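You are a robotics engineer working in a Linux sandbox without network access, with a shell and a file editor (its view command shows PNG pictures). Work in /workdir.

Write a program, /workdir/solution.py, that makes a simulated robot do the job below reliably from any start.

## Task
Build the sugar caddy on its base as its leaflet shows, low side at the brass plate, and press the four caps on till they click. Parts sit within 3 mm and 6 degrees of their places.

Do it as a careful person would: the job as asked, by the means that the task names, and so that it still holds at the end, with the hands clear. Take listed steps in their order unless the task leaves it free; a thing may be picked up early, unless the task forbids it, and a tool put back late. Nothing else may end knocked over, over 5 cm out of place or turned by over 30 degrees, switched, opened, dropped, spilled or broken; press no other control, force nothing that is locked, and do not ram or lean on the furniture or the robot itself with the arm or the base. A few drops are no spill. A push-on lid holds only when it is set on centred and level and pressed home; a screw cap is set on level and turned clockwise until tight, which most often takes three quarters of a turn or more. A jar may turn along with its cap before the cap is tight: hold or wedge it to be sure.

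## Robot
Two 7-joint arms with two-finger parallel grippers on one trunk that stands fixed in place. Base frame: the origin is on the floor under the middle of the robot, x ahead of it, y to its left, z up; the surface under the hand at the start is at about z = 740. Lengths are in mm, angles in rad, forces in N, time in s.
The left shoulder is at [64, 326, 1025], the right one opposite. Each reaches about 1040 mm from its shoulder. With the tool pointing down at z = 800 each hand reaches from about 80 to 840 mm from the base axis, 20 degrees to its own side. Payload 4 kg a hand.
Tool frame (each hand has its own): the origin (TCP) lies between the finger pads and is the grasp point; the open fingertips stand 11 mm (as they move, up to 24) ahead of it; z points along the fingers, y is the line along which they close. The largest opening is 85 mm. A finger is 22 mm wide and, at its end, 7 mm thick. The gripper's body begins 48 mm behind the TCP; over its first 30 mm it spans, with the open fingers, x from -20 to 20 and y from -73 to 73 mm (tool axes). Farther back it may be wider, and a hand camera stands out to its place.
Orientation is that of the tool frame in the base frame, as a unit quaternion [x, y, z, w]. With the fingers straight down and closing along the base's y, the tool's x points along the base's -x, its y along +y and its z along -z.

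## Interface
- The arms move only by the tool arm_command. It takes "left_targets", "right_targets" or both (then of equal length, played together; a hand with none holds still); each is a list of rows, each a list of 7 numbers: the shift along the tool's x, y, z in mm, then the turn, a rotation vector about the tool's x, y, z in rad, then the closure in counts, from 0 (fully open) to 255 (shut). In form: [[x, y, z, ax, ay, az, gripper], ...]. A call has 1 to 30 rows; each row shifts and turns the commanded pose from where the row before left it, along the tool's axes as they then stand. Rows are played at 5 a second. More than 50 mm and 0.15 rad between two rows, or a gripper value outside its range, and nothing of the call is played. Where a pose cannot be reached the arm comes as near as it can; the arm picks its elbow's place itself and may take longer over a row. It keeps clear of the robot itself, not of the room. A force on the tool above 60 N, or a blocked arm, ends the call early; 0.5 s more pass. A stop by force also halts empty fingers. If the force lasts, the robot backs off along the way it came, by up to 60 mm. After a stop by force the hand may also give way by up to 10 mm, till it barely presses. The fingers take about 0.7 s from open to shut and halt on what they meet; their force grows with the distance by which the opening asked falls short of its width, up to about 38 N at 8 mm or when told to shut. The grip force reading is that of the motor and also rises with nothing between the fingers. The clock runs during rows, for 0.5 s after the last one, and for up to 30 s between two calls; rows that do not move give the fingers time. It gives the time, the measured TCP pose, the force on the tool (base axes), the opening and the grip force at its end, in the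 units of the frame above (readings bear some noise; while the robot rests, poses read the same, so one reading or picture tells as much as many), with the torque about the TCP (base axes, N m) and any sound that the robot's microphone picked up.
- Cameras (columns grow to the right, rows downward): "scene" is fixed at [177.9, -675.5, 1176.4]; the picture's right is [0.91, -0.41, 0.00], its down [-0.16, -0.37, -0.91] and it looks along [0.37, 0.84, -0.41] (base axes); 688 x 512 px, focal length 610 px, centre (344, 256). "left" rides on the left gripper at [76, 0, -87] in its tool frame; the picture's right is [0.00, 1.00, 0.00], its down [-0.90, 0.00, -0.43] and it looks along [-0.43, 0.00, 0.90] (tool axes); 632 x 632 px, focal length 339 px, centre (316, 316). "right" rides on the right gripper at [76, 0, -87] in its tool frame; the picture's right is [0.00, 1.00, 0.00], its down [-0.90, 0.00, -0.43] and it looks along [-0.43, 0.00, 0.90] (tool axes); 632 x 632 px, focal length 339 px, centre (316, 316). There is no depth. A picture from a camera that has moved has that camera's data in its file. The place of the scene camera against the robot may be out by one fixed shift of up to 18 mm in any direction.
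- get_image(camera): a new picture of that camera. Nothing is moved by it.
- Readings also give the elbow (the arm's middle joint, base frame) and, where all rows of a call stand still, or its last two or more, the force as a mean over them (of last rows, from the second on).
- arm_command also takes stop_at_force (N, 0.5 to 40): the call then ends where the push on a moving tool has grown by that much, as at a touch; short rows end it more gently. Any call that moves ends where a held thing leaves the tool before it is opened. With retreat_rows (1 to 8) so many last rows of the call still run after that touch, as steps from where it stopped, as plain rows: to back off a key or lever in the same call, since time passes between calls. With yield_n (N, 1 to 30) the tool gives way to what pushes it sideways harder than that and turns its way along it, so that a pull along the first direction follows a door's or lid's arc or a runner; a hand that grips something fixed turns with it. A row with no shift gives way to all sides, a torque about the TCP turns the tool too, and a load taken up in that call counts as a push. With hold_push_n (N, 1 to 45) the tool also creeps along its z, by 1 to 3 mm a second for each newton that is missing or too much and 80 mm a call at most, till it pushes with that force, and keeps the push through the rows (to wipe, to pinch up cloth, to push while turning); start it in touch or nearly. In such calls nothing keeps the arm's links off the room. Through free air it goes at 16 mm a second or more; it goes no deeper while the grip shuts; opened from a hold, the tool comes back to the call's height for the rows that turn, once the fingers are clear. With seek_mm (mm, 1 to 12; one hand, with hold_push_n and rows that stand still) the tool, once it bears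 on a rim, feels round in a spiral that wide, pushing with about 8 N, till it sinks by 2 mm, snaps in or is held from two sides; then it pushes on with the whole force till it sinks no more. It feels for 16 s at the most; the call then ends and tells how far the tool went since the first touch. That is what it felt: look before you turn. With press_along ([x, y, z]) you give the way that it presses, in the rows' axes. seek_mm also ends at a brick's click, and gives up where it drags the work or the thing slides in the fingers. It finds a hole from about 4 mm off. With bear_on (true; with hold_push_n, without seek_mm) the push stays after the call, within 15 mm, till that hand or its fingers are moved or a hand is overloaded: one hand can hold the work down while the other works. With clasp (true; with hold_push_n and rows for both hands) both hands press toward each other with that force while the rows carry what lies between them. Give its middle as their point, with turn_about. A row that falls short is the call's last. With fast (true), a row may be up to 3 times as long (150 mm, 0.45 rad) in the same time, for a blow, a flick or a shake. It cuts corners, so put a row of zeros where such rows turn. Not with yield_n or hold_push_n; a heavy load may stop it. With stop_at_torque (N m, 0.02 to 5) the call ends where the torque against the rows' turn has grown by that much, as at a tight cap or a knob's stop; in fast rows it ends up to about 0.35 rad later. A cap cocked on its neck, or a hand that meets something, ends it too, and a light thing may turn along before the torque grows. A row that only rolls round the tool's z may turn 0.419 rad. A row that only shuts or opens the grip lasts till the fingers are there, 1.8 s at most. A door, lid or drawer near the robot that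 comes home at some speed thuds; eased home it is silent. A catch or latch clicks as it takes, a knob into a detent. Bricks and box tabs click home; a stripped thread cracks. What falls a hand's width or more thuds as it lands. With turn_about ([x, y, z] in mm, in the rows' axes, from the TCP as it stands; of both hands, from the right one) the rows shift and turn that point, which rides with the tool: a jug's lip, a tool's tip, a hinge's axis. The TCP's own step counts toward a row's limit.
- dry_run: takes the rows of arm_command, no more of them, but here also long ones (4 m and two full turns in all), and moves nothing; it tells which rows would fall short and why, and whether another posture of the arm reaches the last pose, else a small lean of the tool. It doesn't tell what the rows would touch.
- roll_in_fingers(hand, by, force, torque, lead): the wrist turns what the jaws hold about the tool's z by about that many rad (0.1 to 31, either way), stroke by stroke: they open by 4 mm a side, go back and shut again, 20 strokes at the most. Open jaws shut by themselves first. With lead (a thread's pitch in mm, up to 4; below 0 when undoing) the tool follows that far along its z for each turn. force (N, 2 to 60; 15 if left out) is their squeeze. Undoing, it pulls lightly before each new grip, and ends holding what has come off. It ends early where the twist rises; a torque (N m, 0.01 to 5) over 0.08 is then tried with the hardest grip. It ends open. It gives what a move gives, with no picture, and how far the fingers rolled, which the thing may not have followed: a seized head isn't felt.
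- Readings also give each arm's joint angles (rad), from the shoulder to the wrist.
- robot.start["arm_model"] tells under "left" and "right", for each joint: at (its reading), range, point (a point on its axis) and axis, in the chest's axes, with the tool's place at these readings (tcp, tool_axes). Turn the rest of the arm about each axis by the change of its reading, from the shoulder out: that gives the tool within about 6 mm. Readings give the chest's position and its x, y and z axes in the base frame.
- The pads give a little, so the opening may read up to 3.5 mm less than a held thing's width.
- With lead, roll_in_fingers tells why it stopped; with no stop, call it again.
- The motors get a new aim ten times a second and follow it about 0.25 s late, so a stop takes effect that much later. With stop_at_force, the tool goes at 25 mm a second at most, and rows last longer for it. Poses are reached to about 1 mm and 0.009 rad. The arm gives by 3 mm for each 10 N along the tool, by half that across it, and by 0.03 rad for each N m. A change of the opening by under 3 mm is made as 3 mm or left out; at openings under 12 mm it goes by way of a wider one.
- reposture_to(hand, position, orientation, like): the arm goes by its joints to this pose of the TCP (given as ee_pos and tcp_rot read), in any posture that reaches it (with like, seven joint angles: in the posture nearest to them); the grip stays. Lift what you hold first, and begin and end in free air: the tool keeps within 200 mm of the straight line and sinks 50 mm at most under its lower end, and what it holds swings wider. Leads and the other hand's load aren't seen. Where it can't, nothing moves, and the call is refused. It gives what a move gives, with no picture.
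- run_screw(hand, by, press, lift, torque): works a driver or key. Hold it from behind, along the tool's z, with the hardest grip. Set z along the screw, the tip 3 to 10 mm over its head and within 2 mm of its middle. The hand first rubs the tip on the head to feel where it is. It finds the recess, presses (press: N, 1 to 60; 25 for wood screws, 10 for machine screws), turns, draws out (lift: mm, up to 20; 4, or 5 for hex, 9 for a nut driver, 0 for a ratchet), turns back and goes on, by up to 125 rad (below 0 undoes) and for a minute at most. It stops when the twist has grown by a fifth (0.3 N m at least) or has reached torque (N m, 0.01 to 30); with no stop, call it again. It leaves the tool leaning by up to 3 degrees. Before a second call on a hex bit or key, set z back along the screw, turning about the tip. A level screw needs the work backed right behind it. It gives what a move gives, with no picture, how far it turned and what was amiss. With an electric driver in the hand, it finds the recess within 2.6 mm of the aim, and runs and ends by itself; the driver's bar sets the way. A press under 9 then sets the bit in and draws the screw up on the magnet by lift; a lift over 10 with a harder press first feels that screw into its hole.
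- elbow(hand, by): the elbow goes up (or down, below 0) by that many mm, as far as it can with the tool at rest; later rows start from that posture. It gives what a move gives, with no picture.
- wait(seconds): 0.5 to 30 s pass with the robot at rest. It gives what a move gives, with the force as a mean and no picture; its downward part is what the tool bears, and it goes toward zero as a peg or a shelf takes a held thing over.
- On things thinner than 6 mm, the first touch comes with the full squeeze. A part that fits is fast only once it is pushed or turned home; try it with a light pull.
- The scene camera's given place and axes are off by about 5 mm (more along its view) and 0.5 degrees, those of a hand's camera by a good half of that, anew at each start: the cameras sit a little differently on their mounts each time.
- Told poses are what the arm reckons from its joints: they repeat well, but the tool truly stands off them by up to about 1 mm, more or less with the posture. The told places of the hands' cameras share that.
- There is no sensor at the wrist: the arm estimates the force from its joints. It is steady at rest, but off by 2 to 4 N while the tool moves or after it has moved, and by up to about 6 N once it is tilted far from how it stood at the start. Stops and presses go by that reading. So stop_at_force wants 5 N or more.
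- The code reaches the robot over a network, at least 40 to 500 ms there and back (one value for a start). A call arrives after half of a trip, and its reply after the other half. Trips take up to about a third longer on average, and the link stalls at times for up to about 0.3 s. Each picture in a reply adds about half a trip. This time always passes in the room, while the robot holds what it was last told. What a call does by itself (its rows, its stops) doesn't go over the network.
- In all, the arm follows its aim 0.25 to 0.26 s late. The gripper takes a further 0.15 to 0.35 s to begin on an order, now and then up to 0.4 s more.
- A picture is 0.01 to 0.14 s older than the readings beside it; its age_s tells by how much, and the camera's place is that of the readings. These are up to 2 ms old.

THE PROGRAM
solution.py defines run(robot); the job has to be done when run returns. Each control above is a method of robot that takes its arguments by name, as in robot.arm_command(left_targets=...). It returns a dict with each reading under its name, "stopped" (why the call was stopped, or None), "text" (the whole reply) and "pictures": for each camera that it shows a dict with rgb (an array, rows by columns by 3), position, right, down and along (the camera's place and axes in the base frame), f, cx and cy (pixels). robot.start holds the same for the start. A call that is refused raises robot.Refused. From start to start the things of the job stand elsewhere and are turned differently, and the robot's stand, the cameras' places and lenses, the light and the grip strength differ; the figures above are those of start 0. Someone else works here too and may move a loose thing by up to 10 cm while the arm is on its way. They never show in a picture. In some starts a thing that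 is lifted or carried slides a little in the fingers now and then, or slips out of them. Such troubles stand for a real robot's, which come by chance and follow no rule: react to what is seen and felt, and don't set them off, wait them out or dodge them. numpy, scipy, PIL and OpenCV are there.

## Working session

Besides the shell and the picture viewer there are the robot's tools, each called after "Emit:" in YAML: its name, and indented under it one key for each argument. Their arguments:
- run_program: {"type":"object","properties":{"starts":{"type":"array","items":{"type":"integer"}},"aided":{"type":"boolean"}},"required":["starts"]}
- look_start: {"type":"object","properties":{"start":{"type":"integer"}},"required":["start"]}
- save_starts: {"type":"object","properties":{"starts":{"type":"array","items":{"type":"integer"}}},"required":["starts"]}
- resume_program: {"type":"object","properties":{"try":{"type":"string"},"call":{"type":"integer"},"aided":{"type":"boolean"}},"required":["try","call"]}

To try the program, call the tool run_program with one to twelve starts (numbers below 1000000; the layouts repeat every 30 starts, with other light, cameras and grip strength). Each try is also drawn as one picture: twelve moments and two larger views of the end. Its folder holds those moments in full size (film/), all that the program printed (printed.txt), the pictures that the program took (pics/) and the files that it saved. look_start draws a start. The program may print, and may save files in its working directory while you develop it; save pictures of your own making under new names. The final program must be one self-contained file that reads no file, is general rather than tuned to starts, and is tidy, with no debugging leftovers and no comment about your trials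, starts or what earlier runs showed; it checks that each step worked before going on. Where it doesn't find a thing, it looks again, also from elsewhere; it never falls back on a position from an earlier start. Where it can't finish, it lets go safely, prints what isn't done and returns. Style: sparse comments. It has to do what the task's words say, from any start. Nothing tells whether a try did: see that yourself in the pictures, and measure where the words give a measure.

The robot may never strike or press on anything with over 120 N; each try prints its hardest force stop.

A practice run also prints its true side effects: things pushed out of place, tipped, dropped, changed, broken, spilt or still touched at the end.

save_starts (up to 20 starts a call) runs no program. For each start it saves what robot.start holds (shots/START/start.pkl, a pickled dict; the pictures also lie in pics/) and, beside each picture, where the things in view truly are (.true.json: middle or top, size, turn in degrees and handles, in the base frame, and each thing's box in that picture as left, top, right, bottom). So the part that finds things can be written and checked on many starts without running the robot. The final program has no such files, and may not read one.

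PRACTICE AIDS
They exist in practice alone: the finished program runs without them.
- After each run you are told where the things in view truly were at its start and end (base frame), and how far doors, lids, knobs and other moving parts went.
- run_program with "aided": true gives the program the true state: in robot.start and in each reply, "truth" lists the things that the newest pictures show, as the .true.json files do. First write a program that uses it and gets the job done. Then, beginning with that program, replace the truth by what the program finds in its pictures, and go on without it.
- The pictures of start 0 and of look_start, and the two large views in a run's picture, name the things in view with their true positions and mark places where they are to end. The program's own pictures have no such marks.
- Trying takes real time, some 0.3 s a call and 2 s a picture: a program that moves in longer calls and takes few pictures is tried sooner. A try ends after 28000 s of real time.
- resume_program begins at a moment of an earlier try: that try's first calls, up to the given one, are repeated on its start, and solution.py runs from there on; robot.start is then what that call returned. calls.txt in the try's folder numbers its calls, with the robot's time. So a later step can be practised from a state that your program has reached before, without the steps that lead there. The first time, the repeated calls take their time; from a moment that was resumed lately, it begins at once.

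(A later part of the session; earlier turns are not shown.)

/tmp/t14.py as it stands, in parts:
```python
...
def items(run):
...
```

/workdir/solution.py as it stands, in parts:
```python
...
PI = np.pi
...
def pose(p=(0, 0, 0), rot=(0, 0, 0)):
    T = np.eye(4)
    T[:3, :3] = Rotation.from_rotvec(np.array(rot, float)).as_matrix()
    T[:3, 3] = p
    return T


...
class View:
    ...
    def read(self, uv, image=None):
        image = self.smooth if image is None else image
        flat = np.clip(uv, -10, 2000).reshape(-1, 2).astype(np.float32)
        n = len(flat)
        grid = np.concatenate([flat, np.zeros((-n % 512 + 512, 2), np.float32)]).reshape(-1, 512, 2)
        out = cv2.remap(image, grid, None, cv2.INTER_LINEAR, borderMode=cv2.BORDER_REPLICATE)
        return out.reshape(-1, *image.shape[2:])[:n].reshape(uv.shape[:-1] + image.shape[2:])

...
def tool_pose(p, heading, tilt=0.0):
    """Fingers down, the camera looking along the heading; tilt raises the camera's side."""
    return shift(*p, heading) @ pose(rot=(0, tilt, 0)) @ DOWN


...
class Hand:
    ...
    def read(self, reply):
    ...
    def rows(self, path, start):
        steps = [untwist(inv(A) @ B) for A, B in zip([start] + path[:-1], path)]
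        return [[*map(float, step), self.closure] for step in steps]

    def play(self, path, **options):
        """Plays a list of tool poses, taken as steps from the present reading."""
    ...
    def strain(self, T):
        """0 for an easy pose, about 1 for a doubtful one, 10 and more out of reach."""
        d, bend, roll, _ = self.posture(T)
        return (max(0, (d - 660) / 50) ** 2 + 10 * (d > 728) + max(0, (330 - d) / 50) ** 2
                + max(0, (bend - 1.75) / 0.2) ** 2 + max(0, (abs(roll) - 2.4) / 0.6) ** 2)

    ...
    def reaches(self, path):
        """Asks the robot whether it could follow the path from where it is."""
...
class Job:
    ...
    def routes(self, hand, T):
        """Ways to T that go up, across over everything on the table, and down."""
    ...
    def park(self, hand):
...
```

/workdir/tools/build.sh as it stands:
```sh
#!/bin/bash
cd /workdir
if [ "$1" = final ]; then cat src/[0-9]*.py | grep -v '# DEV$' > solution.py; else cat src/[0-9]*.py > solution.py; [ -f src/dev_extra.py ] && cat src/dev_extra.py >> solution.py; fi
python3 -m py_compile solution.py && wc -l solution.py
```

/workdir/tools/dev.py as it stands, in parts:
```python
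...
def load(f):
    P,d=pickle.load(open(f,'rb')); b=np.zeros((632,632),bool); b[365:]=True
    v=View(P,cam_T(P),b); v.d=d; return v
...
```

```bash
cd /workdir; ls runs/035*; for s in 2 17; do echo "=========== $s"; cut -c1-200 runs/035_start$s/log.txt | grep -v "sight\|true-believed" | tail -n +12 | head -110; done
```

```text
runs/035_start13:
calls.txt
film
film.png
fits.pkl
log.txt
pics
printed.txt
solution.py
v000.png
v001.png
v002.png
v003.png
v004.png
v005.png
v006.png
v007.png
v008.png
v009.png
v010.png
v011.png
v012.png
v013.png
v014.png
v015.png
v016.png
v017.png
v018.png
v019.png
v020.png
v021.png
v022.png
v023.png
v024.png
v025.png
v026.png
v027.png
v028.png
v029.png
v030.png
v031.png
v032.png
v033.png
v034.png
v035.png
v036.png
v037.png
v038.png
v039.png
v040.png
v041.png
v042.png
v043.png
v044.png
v045.png
v046.png
v047.png
v048.png
v049.png
v050.png
v051.png
v052.png
v053.png
v054.png
v055.png
v056.png
v057.png
v058.png
v059.png
v060.png
v061.png
v062.png
v063.png
v064.png
v065.png
v066.png
v067.png
v068.png
v069.png
v070.png
v071.png
v072.png
v073.png
v074.png
v075.png
v076.png
v077.png
v078.png
v079.png
v080.png
v081.png
v082.png
v083.png
v084.png
v085.png
v086.png
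v087.png
v088.png
v089.png
v090.png
v091.png
v092.png
v093.png
v094.png

runs/035_start14:
calls.txt
film
film.png
fits.pkl
log.txt
pics
printed.txt
solution.py
v000.png
v001.png
v002.png
v003.png
v004.png
v005.png
v006.png
v007.png
v008.png
v009.png
v010.png
v011.png
v012.png
v013.png
v014.png
v015.png
v016.png
v017.png
v018.png
v019.png
v020.png
v021.png
v022.png
v023.png
v024.png
v025.png
v026.png
v027.png
v028.png
v029.png
v030.png
v031.png
v032.png
v033.png
v034.png
v035.png
v036.png
v037.png
v038.png
v039.png
v040.png
v041.png
v042.png
v043.png
v044.png
v045.png
v046.png
v047.png
v048.png
v049.png
v050.png
v051.png
v052.png
v053.png
v054.png
v055.png
v056.png
v057.png
v058.png
v059.png
v060.png
v061.png
v062.png
v063.png
v064.png
v065.png
v066.png
v067.png
v068.png
v069.png
v070.png
v071.png
v072.png

runs/035_start17:
calls.txt
film
film.png
fits.pkl
log.txt
pics
printed.txt
solution.py
v000.png
v001.png
v002.png
v003.png
v004.png
v005.png
v006.png
v007.png
v008.png
v009.png
v010.png
v011.png
v012.png
v013.png
v014.png
v015.png
v016.png
v017.png
v018.png
v019.png
v020.png
v021.png
v022.png
v023.png
v024.png
v025.png
v026.png
v027.png
v028.png
v029.png
v030.png
v031.png
v032.png
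v033.png
v034.png
v035.png
v036.png
v037.png
v038.png
v039.png
v040.png
v041.png
v042.png
v043.png
v044.png
v045.png
v046.png
v047.png
v048.png
v049.png
v050.png
v051.png
v052.png
v053.png
v054.png
v055.png
v056.png
v057.png
v058.png
v059.png
v060.png
v061.png

runs/035_start2:
calls.txt
film
film.png
fits.pkl
log.txt
pics
printed.txt
solution.py
v000.png
v001.png
v002.png
v003.png
v004.png
v005.png
v006.png
v007.png
v008.png
v009.png
v010.png
v011.png
v012.png
v013.png
v014.png
v015.png
v016.png
v017.png
v018.png
v019.png
v020.png
v021.png
v022.png
v023.png
v024.png
v025.png
v026.png
v027.png
v028.png
v029.png
v030.png
v031.png
v032.png
v033.png
v034.png
v035.png
v036.png
v037.png
v038.png
v039.png
v040.png
v041.png
v042.png
v043.png
v044.png
v045.png
v046.png
v047.png
v048.png
v049.png
v050.png
v051.png
v052.png
v053.png
v054.png
v055.png
v056.png
v057.png
v058.png
v059.png
v060.png
v061.png
v062.png
v063.png
v064.png
v065.png
v066.png
v067.png
v068.png
v069.png
v070.png
v071.png
v072.png
v073.png
v074.png
v075.png
v076.png
v077.png
v078.png
v079.png
v080.png
=========== 2
p11 c45 found cap 0.89 [274.87 -196.77 739.98] -0.00
p11 c45 found cap 0.86 [339.43 -218.62 739.96] 0.00
p11 c45 found cap 0.85 [341.45 -142.65 739.89] -0.00
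p12 c48 caddy 0.94 310 [-0.12 0.19 -0.30 | 0.8 -0.1 0.2]
p12 c48 plate 0.16
p12 c48 ===== short post left 0.00 [225.65 2.60 740.00] [-118.00 -78.00 -12.00] -0.00
p13 c53 see 0.80 331 [-0.61 -1.68 -0.47 | 0.3 0.1 13.4]
p13 c53 SETBACK the short post faces another way
p19 c78 base again 0.94
p19 c78 ===== short post left 0.00 [450.22 270.07 740.00] [-118.00 -78.00 -12.00] -0.00
p20 c84 see 0.94 198 [0.87 -1.14 -0.76 | 0.0 -0.5 40.8]
p21 c86 see 0.93 186 [0.09 0.13 -1.03 | 0.5 -0.8 3.7]
p21 c89 gripped short post 28.10 [0.70 0.40 0.30] [0.25 0.20 0.59 | -1.5 -1.4 1.6]
p22 c90 load 0.93 101 [0.49 -0.07 -0.04 | -0.7 5.0 0.2]
p23 c96 caddy 0.98 361 [-0.64 0.89 0.19 | -0.3 0.5 2.2]
p23 c96 load 0.92 102 [0.23 0.02 -1.01 | -0.6 -0.4 0.2]
p24 c99 caddy 0.92 288 [-0.15 0.18 -0.06 | -0.2 -0.6 -0.3]
p24 c99 load 0.95 103 [0.48 0.04 -1.52 | -0.7 0.6 0.2]
p25 c101 caddy 0.82 229 [-0.09 0.03 0.02 | -0.1 -0.0 -0.7]
p25 c101 load 0.88 103 [0.37 0.01 -1.43 | -0.7 1.1 0.1]
p25 c101 align [-0.44 0.89 -0.26 | 3.3 1.4 2.9]
p26 c103 caddy 0.93 226 [0.26 -0.16 -0.03 | -0.2 0.2 0.9]
p26 c103 load 0.88 103 [0.38 0.01 -1.44 | -0.7 0.9 0.1]
p26 c103 align [0.01 -0.17 -0.66 | 4.0 2.1 3.6]
p26 c104 down -1.04 [-0.80 -1.50 2.50] None
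p27 c109 caddy 0.97 496 [-0.53 0.02 -0.10 | -1.1 -0.9 -0.9]
p27 c109 placed short post 0.00 0.92 114 [-0.12 -0.13 -0.03 | -0.5 -1.6 -3.8]
p27 c109 ===== short post left 0 [227.45 3.27 740.00] [118.00 -78.00 -12.00] -0.00
p28 c114 see 0.97 194 [-0.23 -0.10 -0.52 | -0.0 -0.0 5.8]
p29 c116 see 0.97 185 [0.12 0.10 -0.63 | 0.1 -0.3 -2.7]
p29 c119 gripped short post 28.10 [2.70 0.70 0.10] [-0.14 0.28 0.74 | 1.4 -3.8 4.2]
p30 c120 load 0.97 103 [-0.48 -0.01 -0.42 | -0.6 -2.7 0.2]
p30 c123 EVENT 180.20 thud None 42.00 85.20 [351.70 -16.70 956.70] [329.10 -539.10 1061.90]
p30 c123 FORCED DROP short post [351.79 -15.98 956.64]
p30 c124 SETBACK the short post slipped out of the fingers
p36 c149 base again 0.91
p36 c149 found short post 0.40 [231.29 -82.26 740.41] -90.43
p36 c149 found short post 0.39 [684.36 421.05 739.89] 104.37
p36 c149 found short post 0.37 [269.76 -79.60 739.23] 164.74
p40 c159 tile 4 204
p44 c169 ends 1.02/0.89 1.00/0.87 0.82/0.72 0.79/0.70 0.65/0.69 0.64/0.69 0.77/0.83 0.82/0.88
p44 c169 fallen short post 0.89 [253.88 -83.23 754.08] 90.04
p44 c175 ===== catch short post left 1.15 28.00 [-0.00 -13.97 41.07] 30.05
p45 c176 see 0.85 174 [1.16 1.16 -0.11 | -0.1 0.3 0.9]
p45 c179 gripped short post 28.10 [-0.50 1.30 1.00] [0.06 0.19 0.73 | -1.8 -3.9 3.2]
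p45 c180 aside 0.07 [230.00 -132.00 740.00] False
p45 c181 dry left hand would fall short: row 21, 22 (row 21: the arm would meet the other arm; short by 18.0 mm and 0.052 rad; no clear posture reaches the last pose from he
p45 c182 dry left hand would fall short: row 22, 23 (row 22: the arm would meet the other arm; short by 34.0 mm and 0.0 rad; no clear posture reaches the last pose from here
p45 c183 dry left hand would fall short: row 22, 23 (row 22: the arm would meet the other arm; short by 34.0 mm and 0.0 rad; no clear posture reaches the last pose from here
p45 c184 dry left hand would fall short: row 12, 13, 14, 15, 16, 17, 18 (row 12: joint 6, 7 at its end (1 is at the shoulder); short by 2.0 mm and 0.07 rad; no clear posture
p45 c185 dry left hand would fall short: row 13, 14, 15, 16, 17, 18, 19 (row 13: joint 6, 7 at its end (1 is at the shoulder); short by 4.0 mm and 0.175 rad; no clear postur
p45 c186 dry left hand would fall short: row 13, 14, 15, 16, 17, 18, 19 (row 13: joint 6, 7 at its end (1 is at the shoulder); short by 4.0 mm and 0.175 rad; no clear postur
p45 c186 SETBACK the short post cannot be put down
p50 c209 dry right hand would fall short: row 6, 7 (row 6: joint 1 at its end (1 is at the shoulder); short by 33.0 mm and 0.0 rad; another posture of the arm reaches the la
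p50 c210 dry right hand would fall short: row 7, 8 (row 7: joint 1 at its end (1 is at the shoulder); short by 31.0 mm and 0.0 rad; another posture of the arm reaches the la
p50 c211 dry right hand would fall short: row 8, 9 (row 8: joint 1, 7 at its end (1 is at the shoulder); short by 26.0 mm and 0.0 rad; another posture of the arm reaches the
p50 c212 dry right hand would fall short: row 18, 19, 20, 21, 22, 23, 24 (row 18: joint 1 at its end (1 is at the shoulder); short by 10.0 mm and 0.209 rad; another posture 
p50 c213 dry right hand would fall short: row 18, 19, 20, 21, 22, 23, 24, 25 (row 18: joint 1 at its end (1 is at the shoulder); short by 5.0 mm and 0.105 rad; another postu
p50 c214 dry right hand would fall short: row 19, 20, 21, 22, 23, 24, 25 (row 19: joint 1 at its end (1 is at the shoulder); short by 12.0 mm and 0.279 rad; another posture 
p50 c215 dry right hand would fall short: row 5, 6, 7 (row 5: joint 1 at its end (1 is at the shoulder); short by 17.0 mm and 0.017 rad; another posture of the arm reaches t
p50 c216 dry right hand would fall short: row 6, 7, 8 (row 6: joint 1 at its end (1 is at the shoulder); short by 15.0 mm and 0.017 rad; another posture of the arm reaches t
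p50 c217 dry right hand would fall short: row 7, 8 (row 7: joint 1 at its end (1 is at the shoulder); short by 42.0 mm and 0.035 rad; another posture of the arm reaches the 
p50 c218 dry right hand would fall short: row 19, 20, 21, 22, 23, 24, 25 (row 19: joint 1 at its end (1 is at the shoulder); short by 5.0 mm and 0.105 rad; another posture o
p50 c219 dry right hand would fall short: row 20, 21, 22, 23, 24, 25, 26 (row 20: joint 1 at its end (1 is at the shoulder); short by 10.0 mm and 0.262 rad; another posture 
p50 c220 dry right hand would fall short: row 20, 21, 22, 23, 24, 25, 26 (row 20: joint 1 at its end (1 is at the shoulder); short by 7.0 mm and 0.209 rad; another posture o
p50 c220 base again 0.92
p50 c220 aside 0.19 [230.00 -132.00 740.00] False
p50 c226 EVENT 319.10 None stopped in row 18 (left hand): the force on the tool changed by as much as was asked; the commanded pose now l 28.10 85.20 [240.50 -126.30 780.80] [329.80 -539.90 1060.20]
p50 c226 set down [-0.57 -0.00 0.06] [0.90 -0.30 1.10]
p50 c228 ===== short post left 0 [230.00 -132.00 740.00] [118.00 -78.00 -12.00] -0.00
p51 c232 see 0.89 194 [0.54 1.27 -0.53 | -0.0 0.2 -0.6]
p51 c232 SETBACK the short post faces another way
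p53 c244 dry left hand would fall short: row 6, 7 (row 6: joint 1 at its end (1 is at the shoulder); short by 43.0 mm and 0.017 rad; another posture of the arm reaches the l
p53 c245 dry left hand would fall short: row 8, 9 (row 8: joint 1 at its end (1 is at the shoulder); short by 37.0 mm and 0.0 rad; another posture of the arm reaches the las
p53 c246 dry left hand would fall short: row 9, 10, 12 (row 9: joint 1, 7 at its end (1 is at the shoulder); short by 28.0 mm and 0.0 rad; another posture of the arm reaches
p53 c247 dry left hand would fall short: row 5, 6, 7, 8, 9, 10, 11, 12, 13, 14, 15, 16, 17, 18, 19, 20, 21, 22, 23, 24 (row 5: joint 1, 7 at its end (1 is at the shoulder); 
p53 c248 dry left hand would fall short: row 6, 7, 8, 9, 10, 11, 12, 13, 14, 15, 16, 17, 18, 19, 20, 21, 22, 23, 24, 25 (row 6: joint 1, 7 at its end (1 is at the shoulder);
p53 c249 dry left hand would fall short: row 6, 7, 8, 9, 10, 11, 12, 13, 14, 15, 16, 17, 19, 20, 21, 22, 23, 24, 25, 26 (row 6: joint 1, 7 at its end (1 is at the shoulder);
p53 c250 dry left hand would fall short: row 5, 6, 7 (row 5: joint 1 at its end (1 is at the shoulder); short by 25.0 mm and 0.017 rad; another posture of the arm reaches th
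p53 c251 dry left hand would fall short: row 6, 7, 8 (row 6: joint 1 at its end (1 is at the shoulder); short by 5.0 mm and 0.0 rad; another posture of the arm reaches the l
p53 c252 dry left hand would fall short: row 8, 9, 10 (row 8: joint 1, 7 at its end (1 is at the shoulder); short by 42.0 mm and 0.035 rad; another posture of the arm reache
p53 c253 dry left hand would fall short: row 5, 6, 7, 8, 9, 10, 11, 12, 13, 14, 15, 16, 17, 20, 21, 22, 23, 24, 25 (row 5: joint 1, 7 at its end (1 is at the shoulder); shor
p53 c254 dry left hand would fall short: row 6, 7, 8, 9, 10, 11, 12, 13, 14, 15, 16, 17, 18, 20, 21, 22, 23, 24, 25, 26 (row 6: joint 1, 7 at its end (1 is at the shoulder);
p53 c255 dry left hand would fall short: row 6, 7, 8, 9, 10, 11, 12, 13, 14, 15, 16, 17, 18, 21, 22, 23, 24, 25, 26, 27 (row 6: joint 1, 7 at its end (1 is at the shoulder);
p56 c267 base again 0.95
p56 c267 ===== short post left 0 [228.54 -132.04 740.00] [118.00 -78.00 -12.00] -0.00
p57 c273 see 0.95 333 [-0.09 0.28 -0.52 | -0.0 0.1 12.5]
p58 c275 see 0.97 326 [-0.21 0.03 -0.75 | 0.5 0.2 -6.6]
p58 c278 gripped short post 28.10 [0.90 0.00 -0.50] [-0.32 0.03 -0.12 | 4.0 -7.2 2.9]
p59 c279 load 0.94 255 [-0.53 0.01 -0.41 | 0.2 0.0 -0.0]
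p60 c285 caddy 0.95 873 [-0.80 1.08 0.01 | -0.6 -1.5 0.8]
p60 c285 load 0.88 255 [0.11 -0.03 -0.16 | 0.3 0.2 0.1]
p60 c287 EVENT 393.80 thud None 42.00 85.20 [351.90 -18.60 880.50] [329.70 -539.50 1059.70]
p60 c287 FORCED DROP short post [352.01 -18.09 880.46]
p60 c288 SETBACK the short post slipped out of the fingers
p66 c314 base again 0.94
p66 c314 found short post 0.49 [682.06 428.04 739.79] -108.18
p66 c314 found short post 0.40 [175.05 59.71 740.11] -2.87
p70 c324 tile 4 131
p74 c334 ends 1.00/0.86 0.77/0.67 0.71/0.61 0.92/0.79 0.73/0.75 0.59/0.60 0.66/0.67 0.82/0.84
p74 c334 fallen short post 0.86 [151.65 64.03 753.22] 90.19
p74 c339 ===== catch short post left 1.32 28.00 [-13.97 0.00 41.07] 30.22
p75 c340 see 0.88 174 [1.23 1.13 -0.53 | -0.4 -0.2 -12.2]
p75 c343 gripped short post 28.10 [1.50 -0.50 -1.30] [1.01 0.22 -2.54 | -3.6 6.0 2.8]
p75 c344 aside 0.23 [266.00 -60.00 740.00] False
p75 c345 dry left hand would fall short: row 24, 25, 26, 27 (row 24: the arm would meet the other arm; short by 8.0 mm and 0.087 rad; no clear posture reaches the last pose 
p75 c346 dry left hand would fall short: row 25, 27, 28, 29 (row 25: the arm would meet the other arm; short by 8.0 mm and 0.087 rad; no clear posture reaches the last pose 
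p75 c347 dry left hand would fall short: row 25, 27, 28, 29 (row 25: the arm would meet the other arm; short by 8.0 mm and 0.087 rad; no clear posture reaches the last pose 
p75 c348 dry left hand would fall short: row 22, 23, 24, 25, 26, 27 (row 22: joint 6, 7 at its end (1 is at the shoulder); short by 3.0 mm and 0.07 rad; no clear posture rea
p75 c349 dry left hand would fall short: row 23, 24, 25, 26, 27, 28 (row 23: joint 6, 7 at its end (1 is at the shoulder); short by 7.0 mm and 0.175 rad; no clear posture re
=========== 17
p11 c45 found cap 0.95 [305.33 -220.40 740.01] -0.00
p11 c45 found cap 0.90 [394.50 -278.07 740.12] 0.00
p11 c45 found cap 0.88 [343.82 -388.56 739.89] 0.00
p12 c48 caddy 0.90 298 [-0.17 0.25 -0.15 | 0.4 0.4 -0.6]
p12 c48 plate 0.16
p12 c48 ===== short post right 0 [386.53 -333.60 740.00] [-118.00 -78.00 -12.00] -0.00
p13 c54 see 0.98 198 [-0.11 -0.08 -0.49 | 0.3 -0.5 6.5]
p14 c56 see 0.98 186 [-0.15 -0.38 -0.65 | 0.5 -0.4 1.1]
p14 c59 gripped short post 28.10 [-1.50 0.20 1.10] [-0.51 0.58 0.17 | -2.4 3.8 1.2]
p15 c60 load 0.94 106 [-0.83 -0.09 -0.45 | -1.2 -5.5 0.3]
p15 c66 EVENT 113.20 thud None 85.20 42.00 [332.50 539.70 1060.90] [535.20 1.90 977.80]
p15 c66 FORCED DROP short post [535.42 1.07 977.91]
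p15 c67 SETBACK the short post slipped out of the fingers
p20 c90 dry left hand would fall short: row 3, 4, 5, 6, 7 (row 3: joint 1 at its end (1 is at the shoulder); short by 42.0 mm and 0.0 rad; another posture of the arm reache
p20 c91 dry left hand would fall short: row 6, 7, 8, 9, 10, 11 (row 6: joint 1 at its end (1 is at the shoulder); short by 10.0 mm and 0.0 rad; another posture of the arm r
p20 c92 dry left hand would fall short: row 8, 9, 10, 11, 12, 13 (row 8: joint 1 at its end (1 is at the shoulder); short by 39.0 mm and 0.0 rad; another posture of the arm
p20 c93 dry left hand would fall short: row 6, 7, 8, 9, 10, 11, 12, 13, 14, 15, 16, 17, 18, 19, 20, 21, 22, 23, 24 (row 6: joint 1 at its end (1 is at the shoulder); short 
p20 c94 dry left hand would fall short: row 10, 11, 12, 13, 14, 15, 16, 17, 18, 19, 20, 21, 22, 23, 24, 25, 26 (row 10: joint 1 at its end (1 is at the shoulder); short by 
p20 c95 dry left hand would fall short: row 11, 12, 13, 14, 15, 16, 17, 18, 19, 20, 21, 22, 23, 24, 25, 26, 27 (row 11: joint 1 at its end (1 is at the shoulder); short by 
p20 c96 dry left hand would fall short: row 2, 3, 4, 5, 6, 7 (row 2: joint 1 at its end (1 is at the shoulder); short by 6.0 mm and 0.017 rad; another posture of the arm re
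p20 c97 dry left hand would fall short: row 6, 7, 8, 9, 10 (row 6: joint 1 at its end (1 is at the shoulder); short by 34.0 mm and 0.035 rad; another posture of the arm rea
p20 c98 dry left hand would fall short: row 7, 8, 9, 10, 11, 13 (row 7: joint 1, 7 at its end (1 is at the shoulder); short by 24.0 mm and 0.035 rad; another posture of the
p20 c99 dry left hand would fall short: row 6, 7, 8, 9, 10, 11, 12, 13, 14, 15, 16, 17, 18, 19, 20, 21, 22, 23, 24, 25 (row 6: joint 1 at its end (1 is at the shoulder); sh
p20 c100 dry left hand would fall short: row 13, 14, 15, 16, 17, 18, 19, 20, 21, 22, 23, 24, 25, 26, 27 (row 13: joint 1 at its end (1 is at the shoulder); short by 3.0 mm a
p20 c101 dry left hand would fall short: row 15, 16, 17, 18, 19, 20, 21, 22, 23, 24, 25, 26, 27, 28 (row 15: joint 1 at its end (1 is at the shoulder); short by 7.0 mm and 0
p20 c101 base again 0.93
p20 c101 found short post 0.57 [592.20 59.43 739.69] 108.15
p20 c101 found short post 0.54 [624.88 64.03 740.87] 12.45
p20 c103 dry left hand would fall short: row 3, 4, 5 (row 3: joint 1 at its end (1 is at the shoulder); short by 11.0 mm and 0.0 rad; another posture of the arm reaches the 
p20 c104 dry left hand would fall short: row 7, 8, 9, 10 (row 7: joint 1, 7 at its end (1 is at the shoulder); short by 18.0 mm and 0.0 rad; another posture of the arm reach
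p20 c105 dry left hand would fall short: row 8, 9, 12, 13 (row 8: joint 1, 7 at its end (1 is at the shoulder); short by 12.0 mm and 0.0 rad; another posture of the arm reac
p20 c106 dry left hand would fall short: row 11, 12, 13, 14, 15, 16, 17, 18, 19, 20, 21, 22, 23, 24 (row 11: joint 1 at its end (1 is at the shoulder); short by 4.0 mm and 0
p20 c107 dry left hand would fall short: row 17, 18, 19, 20, 21, 22, 23, 24, 25, 26 (row 17: joint 1 at its end (1 is at the shoulder); short by 4.0 mm and 0.14 rad; another
p20 c108 dry left hand would fall short: row 19, 20, 21, 22, 23, 24, 25, 26, 27, 28 (row 19: joint 1 at its end (1 is at the shoulder); short by 7.0 mm and 0.209 rad; anothe
p20 c109 dry left hand would fall short: row 10, 11, 12, 13 (row 10: joint 1 at its end (1 is at the shoulder); short by 11.0 mm and 0.122 rad; another posture of the arm re
p20 c110 dry left hand would fall short: row 17, 18, 19 (row 17: joint 1 at its end (1 is at the shoulder); short by 22.0 mm and 0.017 rad; another posture of the arm reache
p20 c111 dry left hand would fall short: row 17, 21 (row 17: joint 1 at its end (1 is at the shoulder); short by 6.0 mm and 0.07 rad; another posture of the arm reaches the 
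p20 c112 dry left hand would fall short: row 4, 5, 6, 7, 8, 9, 10, 11, 12, 13, 14, 15, 16, 17, 18 (row 4: joint 1, 7 at its end (1 is at the shoulder); short by 10.0 mm and 
p20 c113 dry left hand would fall short: row 5, 6, 7, 8, 9, 10, 11, 12, 13, 14, 15, 16, 17, 19, 20, 21 (row 5: joint 1, 7 at its end (1 is at the shoulder); short by 6.0 mm 
p20 c114 dry left hand would fall short: row 6, 7, 8, 9, 10, 11, 12, 13, 14, 15, 16, 17, 20, 21, 22 (row 6: joint 1, 7 at its end (1 is at the shoulder); short by 9.0 mm and
p20 c115 dry left hand would fall short: row 9, 11 (row 9: joint 1 at its end (1 is at the shoulder); short by 7.0 mm and 0.052 rad; another posture of the arm reaches the l
p20 c116 dry left hand would fall short: row 14, 15 (row 14: joint 1 at its end (1 is at the shoulder); short by 7.0 mm and 0.052 rad; another posture of the arm reaches the
p20 c117 dry left hand would fall short: row 14, 15, 16, 17 (row 14: joint 1 at its end (1 is at the shoulder); short by 11.0 mm and 0.105 rad; another posture of the arm re
p20 c118 dry left hand would fall short: row 4, 5, 6, 7, 8, 9, 10, 11, 12, 13, 14, 15, 16 (row 4: joint 1, 7 at its end (1 is at the shoulder); short by 11.0 mm and 0.297 ra
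p20 c119 dry left hand would fall short: row 6, 7, 8, 9, 10, 11, 12, 13, 14, 15, 16, 17, 18, 21, 22 (row 6: joint 1, 7 at its end (1 is at the shoulder); short by 10.0 mm an
p20 c120 dry left hand would fall short: row 6, 7, 8, 9, 10, 11, 12, 13, 14, 15, 16, 17, 18, 19, 21, 22, 23 (row 6: joint 1, 7 at its end (1 is at the shoulder); short by 5.
p20 c121 dry left hand would fall short: row 7, 8, 9, 10, 11, 12, 13, 14, 15, 16, 17, 18 (row 7: joint 1 at its end (1 is at the shoulder); short by 12.0 mm and 0.279 rad; a
p20 c122 dry left hand would fall short: row 12, 13, 14, 15, 16, 17, 18, 19, 20, 21 (row 12: joint 1 at its end (1 is at the shoulder); short by 6.0 mm and 0.14 rad; another
p20 c123 dry left hand would fall short: row 14, 15, 16, 17, 18, 19, 20, 21, 22, 23 (row 14: joint 1 at its end (1 is at the shoulder); short by 11.0 mm and 0.279 rad; anoth
p20 c124 dry left hand would fall short: row 5, 6, 7, 8, 9, 10, 11, 12, 13 (row 5: joint 1, 7 at its end (1 is at the shoulder); short by 9.0 mm and 0.07 rad; another postur
p20 c125 dry left hand would fall short: row 8, 9, 10, 11, 12, 13, 14, 15, 16, 17, 18, 19 (row 8: joint 1, 7 at its end (1 is at the shoulder); short by 5.0 mm and 0.035 rad
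p20 c126 dry left hand would fall short: row 9, 10, 11, 12, 13, 14, 15, 16, 17, 18, 19, 20, 21, 22 (row 9: joint 1, 7 at its end (1 is at the shoulder); short by 5.0 mm and 
p24 c138 tile 4 595
p28 c150 ends 0.97/0.88 0.90/0.81 0.93/0.84 0.98/0.88 0.72/0.84 0.71/0.84 0.62/0.74 0.67/0.79
p28 c150 fallen short post 0.88 [602.84 59.71 778.25] 114.24
p28 c155 ===== catch short post right 2.61 28.00 [-22.63 0.00 67.07] 54.36
p29 c156 see 0.96 126 [2.46 -4.77 0.48 | 0.2 -0.2 -7.9]
p29 c159 gripped short post 28.10 [-2.00 0.10 0.30] [-0.10 0.52 -0.87 | -4.5 2.2 -2.1]
p29 c160 aside 0.00 [302.00 30.00 740.00] False
p29 c161 dry right hand would fall short: row 21, 22 (row 21: the arm would meet the robot's body; short by 6.0 mm and 0.017 rad; another posture of the arm reaches the last
p29 c162 dry right hand would fall short: row 23, 24 (row 23: the arm would meet the robot's body; short by 34.0 mm and 0.017 rad; another posture of the arm reaches the las
p29 c163 dry right hand would fall short: row 24, 25 (row 24: the arm would meet the robot's body; short by 31.0 mm and 0.017 rad; another posture of the arm reaches the las
p29 c164 dry right hand would fall short: row 21, 22, 23 (row 21: the arm would meet the robot's body; short by 18.0 mm and 0.244 rad; no clear posture reaches the last pose
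p29 c165 dry right hand would fall short: row 22, 23, 24, 25 (row 22: the arm would meet the robot's body; short by 5.0 mm and 0.14 rad; another posture of the arm reaches t
p29 c166 dry right hand would fall short: row 23, 24, 25, 26 (row 23: the arm would meet the robot's body; short by 3.0 mm and 0.14 rad; no clear posture reaches the last po
p29 c166 SETBACK the short post cannot be put down
p35 c188 base again 0.88
p35 c188 aside 0.00 [302.00 30.00 740.00] False
p35 c191 dry right hand would fall short: row 16 (row 16: the arm would meet the other arm; short by 76.0 mm and 0.0 rad; no clear posture reaches the last pose from here; i
p35 c192 dry right hand would fall short: row 16, 17 (row 16: the arm would meet the other arm; short by 5.0 mm and 0.0 rad; no clear posture reaches the last pose from here
p35 c193 dry right hand would fall short: row 16, 17 (row 16: the arm would meet the other arm; short by 5.0 mm and 0.0 rad; no clear posture reaches the last pose from here
p35 c194 dry right hand would fall short: row 14, 15, 16, 17, 18, 19 (row 14: the arm would meet the robot's body; short by 25.0 mm and 0.157 rad; no clear posture reaches t
p35 c195 dry right hand would fall short: row 14, 15, 16, 17, 18, 19, 20 (row 14: the arm would meet the robot's body; short by 7.0 mm and 0.035 rad; no clear posture reache
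p35 c196 dry right hand would fall short: row 14, 15, 16, 17, 18, 19, 20 (row 14: the arm would meet the robot's body; short by 7.0 mm and 0.035 rad; no clear posture reache
p35 c196 SETBACK the short post cannot be put down
p41 c217 base again 0.93
p41 c217 aside 0.00 [302.00 30.00 740.00] False
p41 c218 dry right hand would fall short: row 13, 14, 15 (row 13: joint 6 at its end (1 is at the shoulder); short by 8.0 mm and 0.244 rad; another posture of the arm reache
p41 c219 dry right hand would fall short: row 13, 14, 15, 20 (row 13: joint 6 at its end (1 is at the shoulder); short by 4.0 mm and 0.122 rad; another posture of the arm re
p41 c220 dry right hand would fall short: row 13, 14, 15, 20 (row 13: joint 6 at its end (1 is at the shoulder); short by 5.0 mm and 0.122 rad; another posture of the arm re
p41 c221 dry right hand would fall short: row 15, 16, 17, 18, 19, 20, 21, 22, 23, 24 (row 15: the arm would meet the robot's body; short by 5.0 mm and 0.087 rad; another pos
p41 c222 dry right hand would fall short: row 16, 17, 18, 19, 20, 21, 22, 23, 24, 25 (row 16: the arm would meet the robot's body; short by 5.0 mm and 0.087 rad; another pos
p41 c223 dry right hand would fall short: row 16, 17, 18, 19, 20, 21, 22, 23, 24, 25 (row 16: the arm would meet the robot's body; short by 5.0 mm and 0.105 rad; another pos
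p41 c223 SETBACK the short post cannot be put down
p43 c233 dry left hand would fall short: row 6, 7 (row 6: joint 1 at its end (1 is at the shoulder); short by 42.0 mm and 0.0 rad; another posture of the arm reaches the las
p43 c234 dry left hand would fall short: row 8, 9 (row 8: joint 1 at its end (1 is at the shoulder); short by 35.0 mm and 0.0 rad; another posture of the arm reaches the las
p43 c235 dry left hand would fall short: row 9, 10, 12 (row 9: joint 1 at its end (1 is at the shoulder); short by 26.0 mm and 0.0 rad; another posture of the arm reaches th
p43 c236 dry left hand would fall short: row 5, 6, 7, 8, 9, 10, 11, 12, 13, 14, 15, 16, 17, 18, 19, 20, 21, 22, 23, 24 (row 5: joint 1, 7 at its end (1 is at the shoulder); 
p43 c237 dry left hand would fall short: row 6, 7, 8, 9, 10, 11, 12, 13, 14, 15, 16, 17, 18, 19, 20, 21, 22, 23, 24, 25 (row 6: joint 1, 7 at its end (1 is at the shoulder);
p43 c238 dry left hand would fall short: row 6, 7, 8, 9, 10, 11, 12, 13, 14, 15, 16, 17, 19, 20, 21, 22, 23, 24, 25, 26 (row 6: joint 1, 7 at its end (1 is at the shoulder);
p43 c239 dry left hand would fall short: row 5, 6, 7 (row 5: joint 1 at its end (1 is at the shoulder); short by 24.0 mm and 0.017 rad; another posture of the arm reaches th
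p43 c240 dry left hand would fall short: row 6, 7, 8 (row 6: joint 1 at its end (1 is at the shoulder); short by 3.0 mm and 0.0 rad; another posture of the arm reaches the l
p43 c241 dry left hand would fall short: row 8, 9, 11 (row 8: joint 1, 7 at its end (1 is at the shoulder); short by 41.0 mm and 0.035 rad; another posture of the arm reache
p43 c242 dry left hand would fall short: row 5, 6, 7, 8, 9, 10, 11, 12, 13, 14, 15, 16, 17, 20, 21, 22, 23, 24, 25 (row 5: joint 1, 7 at its end (1 is at the shoulder); shor
p43 c243 dry left hand would fall short: row 6, 7, 8, 9, 10, 11, 12, 13, 14, 15, 16, 17, 18, 20, 21, 22, 23, 24, 25, 26 (row 6: joint 1, 7 at its end (1 is at the shoulder);
p43 c244 dry left hand would fall short: row 6, 7, 8, 9, 10, 11, 12, 13, 14, 15, 16, 17, 18, 21, 22, 23, 24, 25, 26, 27 (row 6: joint 1, 7 at its end (1 is at the shoulder);
p46 c255 base again 0.87
p46 c255 aside 0.00 [302.00 102.00 740.00] False
p46 c256 dry right hand would fall short: row 12, 13, 14, 15, 16, 17 (row 12: joint 6 at its end (1 is at the shoulder); short by 10.0 mm and 0.244 rad; another posture of t
p46 c257 dry right hand would fall short: row 12, 13, 14, 15, 16, 17, 18 (row 12: joint 6 at its end (1 is at the shoulder); short by 6.0 mm and 0.122 rad; another posture o
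p46 c258 dry right hand would fall short: row 14, 15, 16, 17, 18 (row 14: joint 6 at its end (1 is at the shoulder); short by 6.0 mm and 0.209 rad; another posture of the ar
p46 c259 dry right hand would fall short: row 15, 16, 17, 18, 19, 20 (row 15: the arm would meet the robot's body; short by 6.0 mm and 0.07 rad; another posture of the arm r
p46 c260 dry right hand would fall short: row 16, 17, 18, 19, 20, 21 (row 16: the arm would meet the robot's body; short by 6.0 mm and 0.07 rad; another posture of the arm r
p46 c261 dry right hand would fall short: row 17, 18, 19, 20, 21, 22 (row 17: the arm would meet the robot's body; short by 5.0 mm and 0.07 rad; another posture of the arm r
p46 c261 SETBACK the short post cannot be put down
p52 c284 base again 0.75
p52 c284 aside 0.00 [302.00 102.00 740.00] False
p52 c285 dry right hand would fall short: row 10, 11, 12, 13, 14, 15, 16, 17, 18, 19, 20, 21 (row 10: joint 6 at its end (1 is at the shoulder); short by 10.0 mm and 0.262 r
p52 c286 dry right hand would fall short: row 10, 11, 12, 13, 14, 15, 16, 17, 18, 19, 20, 21, 22 (row 10: joint 6 at its end (1 is at the shoulder); short by 3.0 mm and 0.08
p52 c287 dry right hand would fall short: row 12, 13, 14, 15, 16, 17, 18, 19, 20, 21, 22, 23 (row 12: joint 6 at its end (1 is at the shoulder); short by 2.0 mm and 0.105 ra
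```

```bash
cd /workdir; cat > /tmp/am.py <<'E'
import pickle, numpy as np
np.set_printoptions(precision=3, suppress=True, linewidth=150)
s=pickle.load(open('shots/0/start.pkl','rb'))
for side in ('left','right'):
    m=s['arm_model'][side]
    for k,v in m.items(): print(side,k,np.array(v) if not isinstance(v,(str,dict)) else v)
print([k for k in s])
E
python3 /tmp/am.py; head -c 1500 runs/035_start17/calls.txt; sed -n 296,306p src/80_job.py
```

```text
left at [ 2.353 -0.781  1.391  1.551  0.777  1.712  2.244]
left range [[-3.054  3.054]
 [-2.199  2.199]
 [-3.054  3.054]
 [ 0.035  2.531]
 [-3.054  3.054]
 [-2.042  2.042]
 [-3.054  3.054]]
left point [[  60.   330.  -128.4]
 [  63.8  326.2    0. ]
 [ 172.8  426.8  149.4]
 [ 273.3  529.5  303.2]
 [ 398.1  365.9  336.8]
 [ 463.4  283.9  351.7]
 [ 463.5  283.9  184.3]]
left axis [[ 0.     0.    -1.   ]
 [ 0.709 -0.705  0.   ]
 [ 0.496  0.499  0.71 ]
 [ 0.62   0.369 -0.693]
 [ 0.618 -0.774  0.141]
 [ 0.781  0.624  0.002]
 [ 0.001  0.001 -1.   ]]
left slides [False False False False False False False]
left tcp [463.7 284.1  42.2]
left tool_axes [[-1.    -0.001 -0.001]
 [-0.001  1.     0.001]
 [ 0.001  0.001 -1.   ]]
right at [ 0.149  0.614 -0.523  1.295  0.302  1.312  2.473]
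right range [[-3.054  3.054]
 [-2.199  2.199]
 [-3.054  3.054]
 [ 0.035  2.531]
 [-3.054  3.054]
 [-2.042  2.042]
 [-3.054  3.054]]
right point [[  60.  -330.  -128.4]
 [  60.8 -335.3    0. ]
 [ 181.6 -323.6  172. ]
 [ 298.1 -300.6  345.8]
 [ 452.6 -170.5  293.9]
 [ 532.7 -106.8  266.6]
 [ 532.3 -106.9   99.2]]
right axis [[ 0.     0.     1.   ]
 [-0.148  0.989  0.   ]
 [-0.57  -0.086 -0.817]
 [-0.532  0.796  0.288]
 [-0.757 -0.6    0.258]
 [-0.621  0.784 -0.   ]
 [ 0.002  0.001  1.   ]]
right slides [False False False False False False False]
right tcp [ 532.1 -107.1  -42.9]
right tool_axes [[-1.    -0.001  0.002]
 [-0.001  1.    -0.001]
 [-0.002 -0.001 -1.   ]]
['stopped', 'text', 't', 'left_ee_pos', 'left_tcp_rot', 'left_force', 'left_wrist_torque', 'left_opening', 'left_finger_force', 'left_joint angles', 'left_elbow', 'right_ee_pos', 'right_tcp_rot', 'right_force', 'right_wrist_torque', 'right_opening', 'right_finger_force', 'right_joint angles', 'right_elbow', 'chest position', 'chest axes', 'pictures', 'arm_model']
1 1.0 s arm_command
2 1.2 s dry_run
3 7.7 s arm_command
4 7.8 s dry_run
5 14.5 s arm_command
6 16.4 s arm_command
7 16.6 s get_image
8 16.8 s dry_run
9 19.3 s arm_command
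10 19.4 s get_image
11 19.7 s dry_run
12 22.1 s arm_command
13 22.3 s get_image
14 23.5 s arm_command
15 23.7 s dry_run
16 27.9 s arm_command
17 28.0 s dry_run
18 30.7 s arm_command
19 30.9 s get_image
20 31.2 s dry_run
21 33.6 s arm_command
22 33.7 s get_image
23 34.0 s dry_run
24 36.4 s arm_command
25 36.6 s get_image
26 37.6 s dry_run
27 39.7 s arm_command
28 39.9 s get_image
29 40.2 s dry_run
30 43.6 s arm_command
31 43.8 s get_image
32 44.1 s dry_run
33 47.6 s arm_command
34 47.7 s get_image
35 48.5 s dry_run
36 53.0 s arm_command
37 53.2 s dry_run
38 57.3 s arm_command
39 57.4 s get_image
40 57.7 s dry_run
41 61.2 s arm_command
42 61.4 s get_image
43 61.6 s dry_run
44 65.1 s arm_command
45 65.3 s get_image
46 78.6 s dry_run
47 84.3 s arm_command
48 84.4 s get_image
49 86.6 s arm_command
50 86.8 s dry_run
51 90.7 s arm_command
52 90.8 s dry_run
53 93.3 s arm_command
54 93.5 s get_image
55 95.1 s arm_command
56 95.3 s get_image
57 96.7 s arm_command
58 99.0 s arm_command
59 100.7 s arm_command
60 100.8 s get_image
61 102.5 s arm_command
62 102.7 s dry_run
63 109.3 s arm_command
64 111.0 s arm_command
65 111.2 s dry_run
66 113.2 s arm_command
67 114.9 s arm_command
68 116.4 s arm_command
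69 117.3 s arm_command
70 119.2 s arm_command
71 119.3 s dry_run
72 126.0 s arm_command
73 127.9 s arm_command
74 128.0        return view

    def see_load(self, hand, view, sideways, upward, tipping=0.004):
        """Measures how the part sits in the fingers, starting from where it sat when it was gripped."""
        hand.load.T = view.tool @ hand.first_hold
        pivot = hand.load.T @ shift(*inv(hand.first_hold)[:3, 3], heading_of(inv(hand.first_hold)))
        fit = fit_edges([view], [hand.load], self.scene, pivot, (sideways, 0.3, upward, 0.002, tipping, 0.002))
        hand.hold = inv(view.tool) @ hand.load.T
        note("load", fit.support, fit.count, fit.move)  # DEV

    # ------------------------------------------------------------ handling
```

View /workdir/runs/035_start17/film.png

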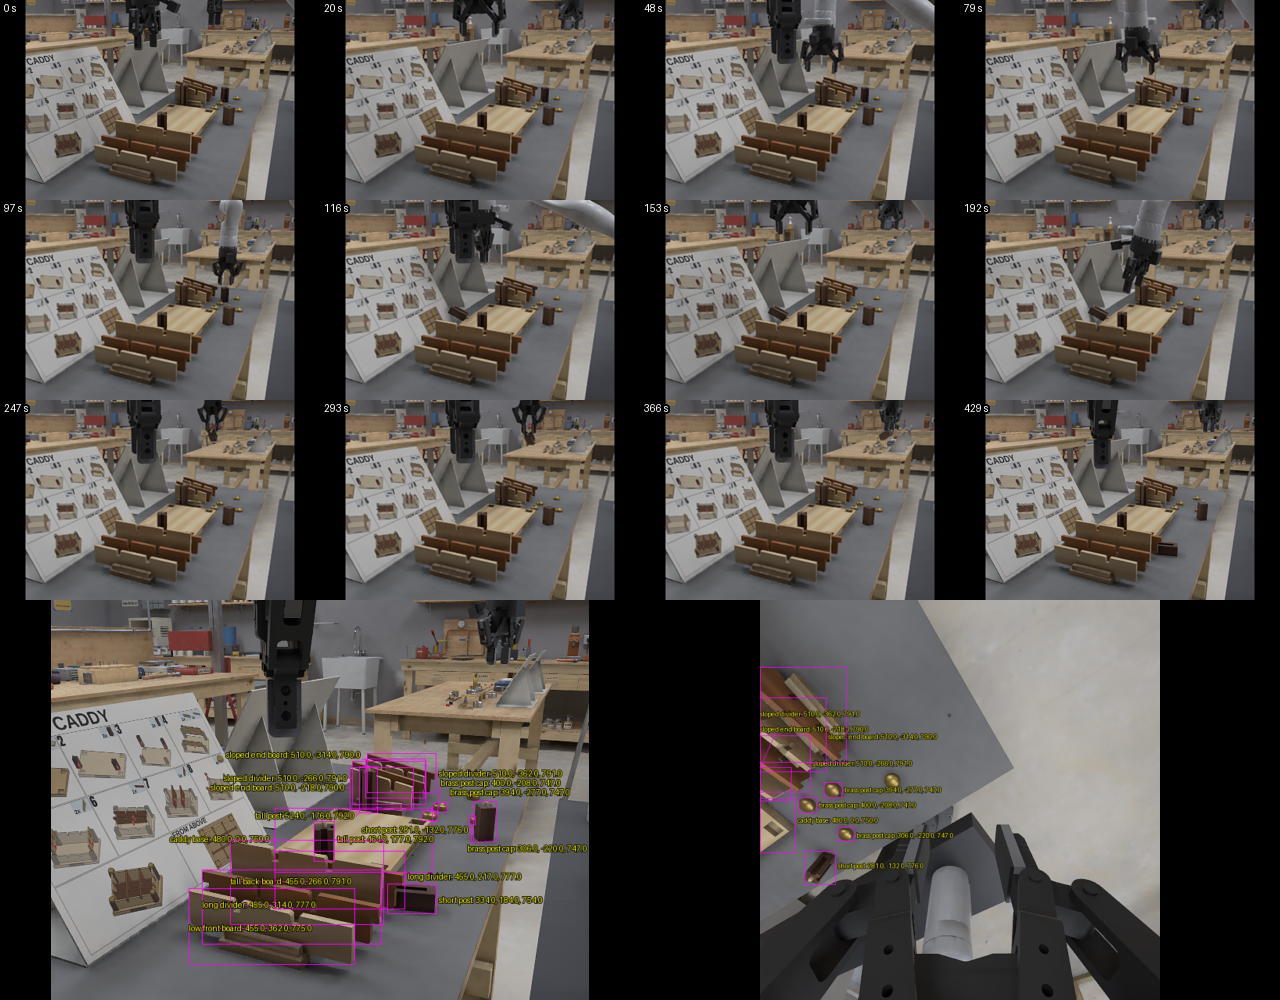

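```bash
cd /workdir; cp -r src /tmp/src_v5; tools/build.sh; cat >> solution.py <<'E'

def run(robot):
    import pickle
    job = Job(robot); job.rack_x = 700
    trace, probes = [], []
    _read = Hand.read
    def rd(self, reply):
        r = _read(self, reply); trace.append((self.side, self.T.copy(), list(self.joints), self.elbow.copy())); return r
    Hand.read = rd
    rng = np.random.default_rng(1)
    try:
        for hand in job.hands: job.park(hand)
        for hand in job.hands:
            for k in range(14):
                T = tool_pose((rng.uniform(230, 520), hand.sign * rng.uniform(-100, 450), rng.uniform(1000, 1100)), rng.uniform(-PI, PI), rng.uniform(-0.5, 0.5))
                if hand.strain(T) > 1: continue
                path = next((p for p in job.routes(hand, T) if hand.reaches(p)), None)
                trace.append((hand.side, "goal", path is not None))
                if path is None: continue
                job.parked = [h for h in job.parked if h is not hand]
                for i in range(0, len(path), 6): hand.play(path[i:i + 6])
            trace.append((hand.side, "park", True))
            job.park(hand)
        for hand in job.hands:
            N = tool_pose((450, 200 * hand.sign, 1050), PI)
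            hand.read(robot.reposture_to(hand=hand.side, position=N[:3, 3].tolist(), like=[0.3 * hand.sign, 0.4, 0, 1.4, 0, 1.3, 0], orientation=Rotation.from_matrix(N[:3, :3]).as_quat().tolist()))
            job.parked = [h for h in job.parked if h is not hand]
            for k in range(330):
                p = (rng.uniform(80, 520), hand.sign * rng.uniform(-300, 550), rng.uniform(765, 850))
                lean, az = rng.uniform(0, 1.15), rng.uniform(-PI, PI)
                T = pose(p, (-lean * np.sin(az), lean * np.cos(az), 0)) @ tool_pose((0, 0, 0), PI + rng.uniform(-1.8, 1.8))
                if hand.strain(T) > 2: continue
                path = next(job.routes(hand, T))
                path = path[::-1][::len(path) // 30 + 1][::-1]
                try: text = robot.dry_run(**{hand.side + "_targets": hand.rows(path, hand.T)})["text"]
                except robot.Refused as e: text = "REFUSED " + str(e)
                probes.append((hand.side, list(hand.joints), path, text, [list(h.joints) for h in job.hands]))
            job.park(hand)
    finally:
        pickle.dump((trace, probes, robot.start["arm_model"]), open("probe.pkl", "wb"))
E
echo ok
```

```text
2087 solution.py
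ok
```

Emit:
run_program:
  starts: [17]

```text
start 17: the program ran to its end; ended at 309 s after 625 calls; force stops 0; side effects: none; picture: runs/036_start17/film.png
truly, at the start (base frame, mm): caddy base middle [480.0, 0.0, 750.0], turned -90.0 degrees; short post middle [317.0, -62.0, 776.0], turned -125.0 degrees; short post middle [387.0, -333.0, 776.0], turned 29.0 degrees; tall post middle [464.0, 177.0, 792.0], turned 113.0 degrees; tall post middle [524.0, -176.0, 792.0], turned 37.0 degrees; low front board middle [455.0, 362.0, 775.0], turned 0.0 degrees; tall back board middle [455.0, 266.0, 791.0], turned 0.0 degrees; long divider middle [455.0, 314.0, 777.0], turned 0.0 degrees; long divider middle [455.0, 218.0, 777.0], turned 0.0 degrees; sloped end board middle [510.0, -218.0, 790.0], turned 0.0 degrees; sloped end board middle [510.0, -314.0, 790.0], turned 0.0 degrees; sloped divider middle [510.0, -266.0, 791.0], turned 0.0 degrees; sloped divider middle [510.0, -362.0, 791.0], turned 0.0 degrees; brass post cap middle [394.0, -277.0, 747.0], turned 3.0 degrees; brass post cap middle [306.0, -220.0, 747.0], turned 179.0 degrees; brass post cap middle [400.0, -208.0, 747.0], turned 170.0 degrees
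truly, at the end (base frame, mm): caddy base middle [480.0, 0.0, 750.0], turned -90.0 degrees; short post middle [317.0, -62.0, 776.0], turned -125.0 degrees; short post middle [387.0, -333.0, 776.0], turned 29.0 degrees; tall post middle [464.0, 177.0, 792.0], turned 113.0 degrees; tall post middle [524.0, -176.0, 792.0], turned 37.0 degrees; low front board middle [455.0, 362.0, 775.0], turned 0.0 degrees; tall back board middle [455.0, 266.0, 791.0], turned 0.0 degrees; long divider middle [455.0, 314.0, 777.0], turned 0.0 degrees; long divider middle [455.0, 218.0, 777.0], turned 0.0 degrees; sloped end board middle [510.0, -218.0, 790.0], turned 0.0 degrees; sloped end board middle [510.0, -314.0, 790.0], turned 0.0 degrees; sloped divider middle [510.0, -266.0, 791.0], turned 0.0 degrees; sloped divider middle [510.0, -362.0, 791.0], turned 0.0 degrees; brass post cap middle [394.0, -277.0, 747.0], turned 3.0 degrees; brass post cap middle [306.0, -220.0, 747.0], turned 179.0 degrees; brass post cap middle [400.0, -208.0, 747.0], turned 170.0 degrees
```

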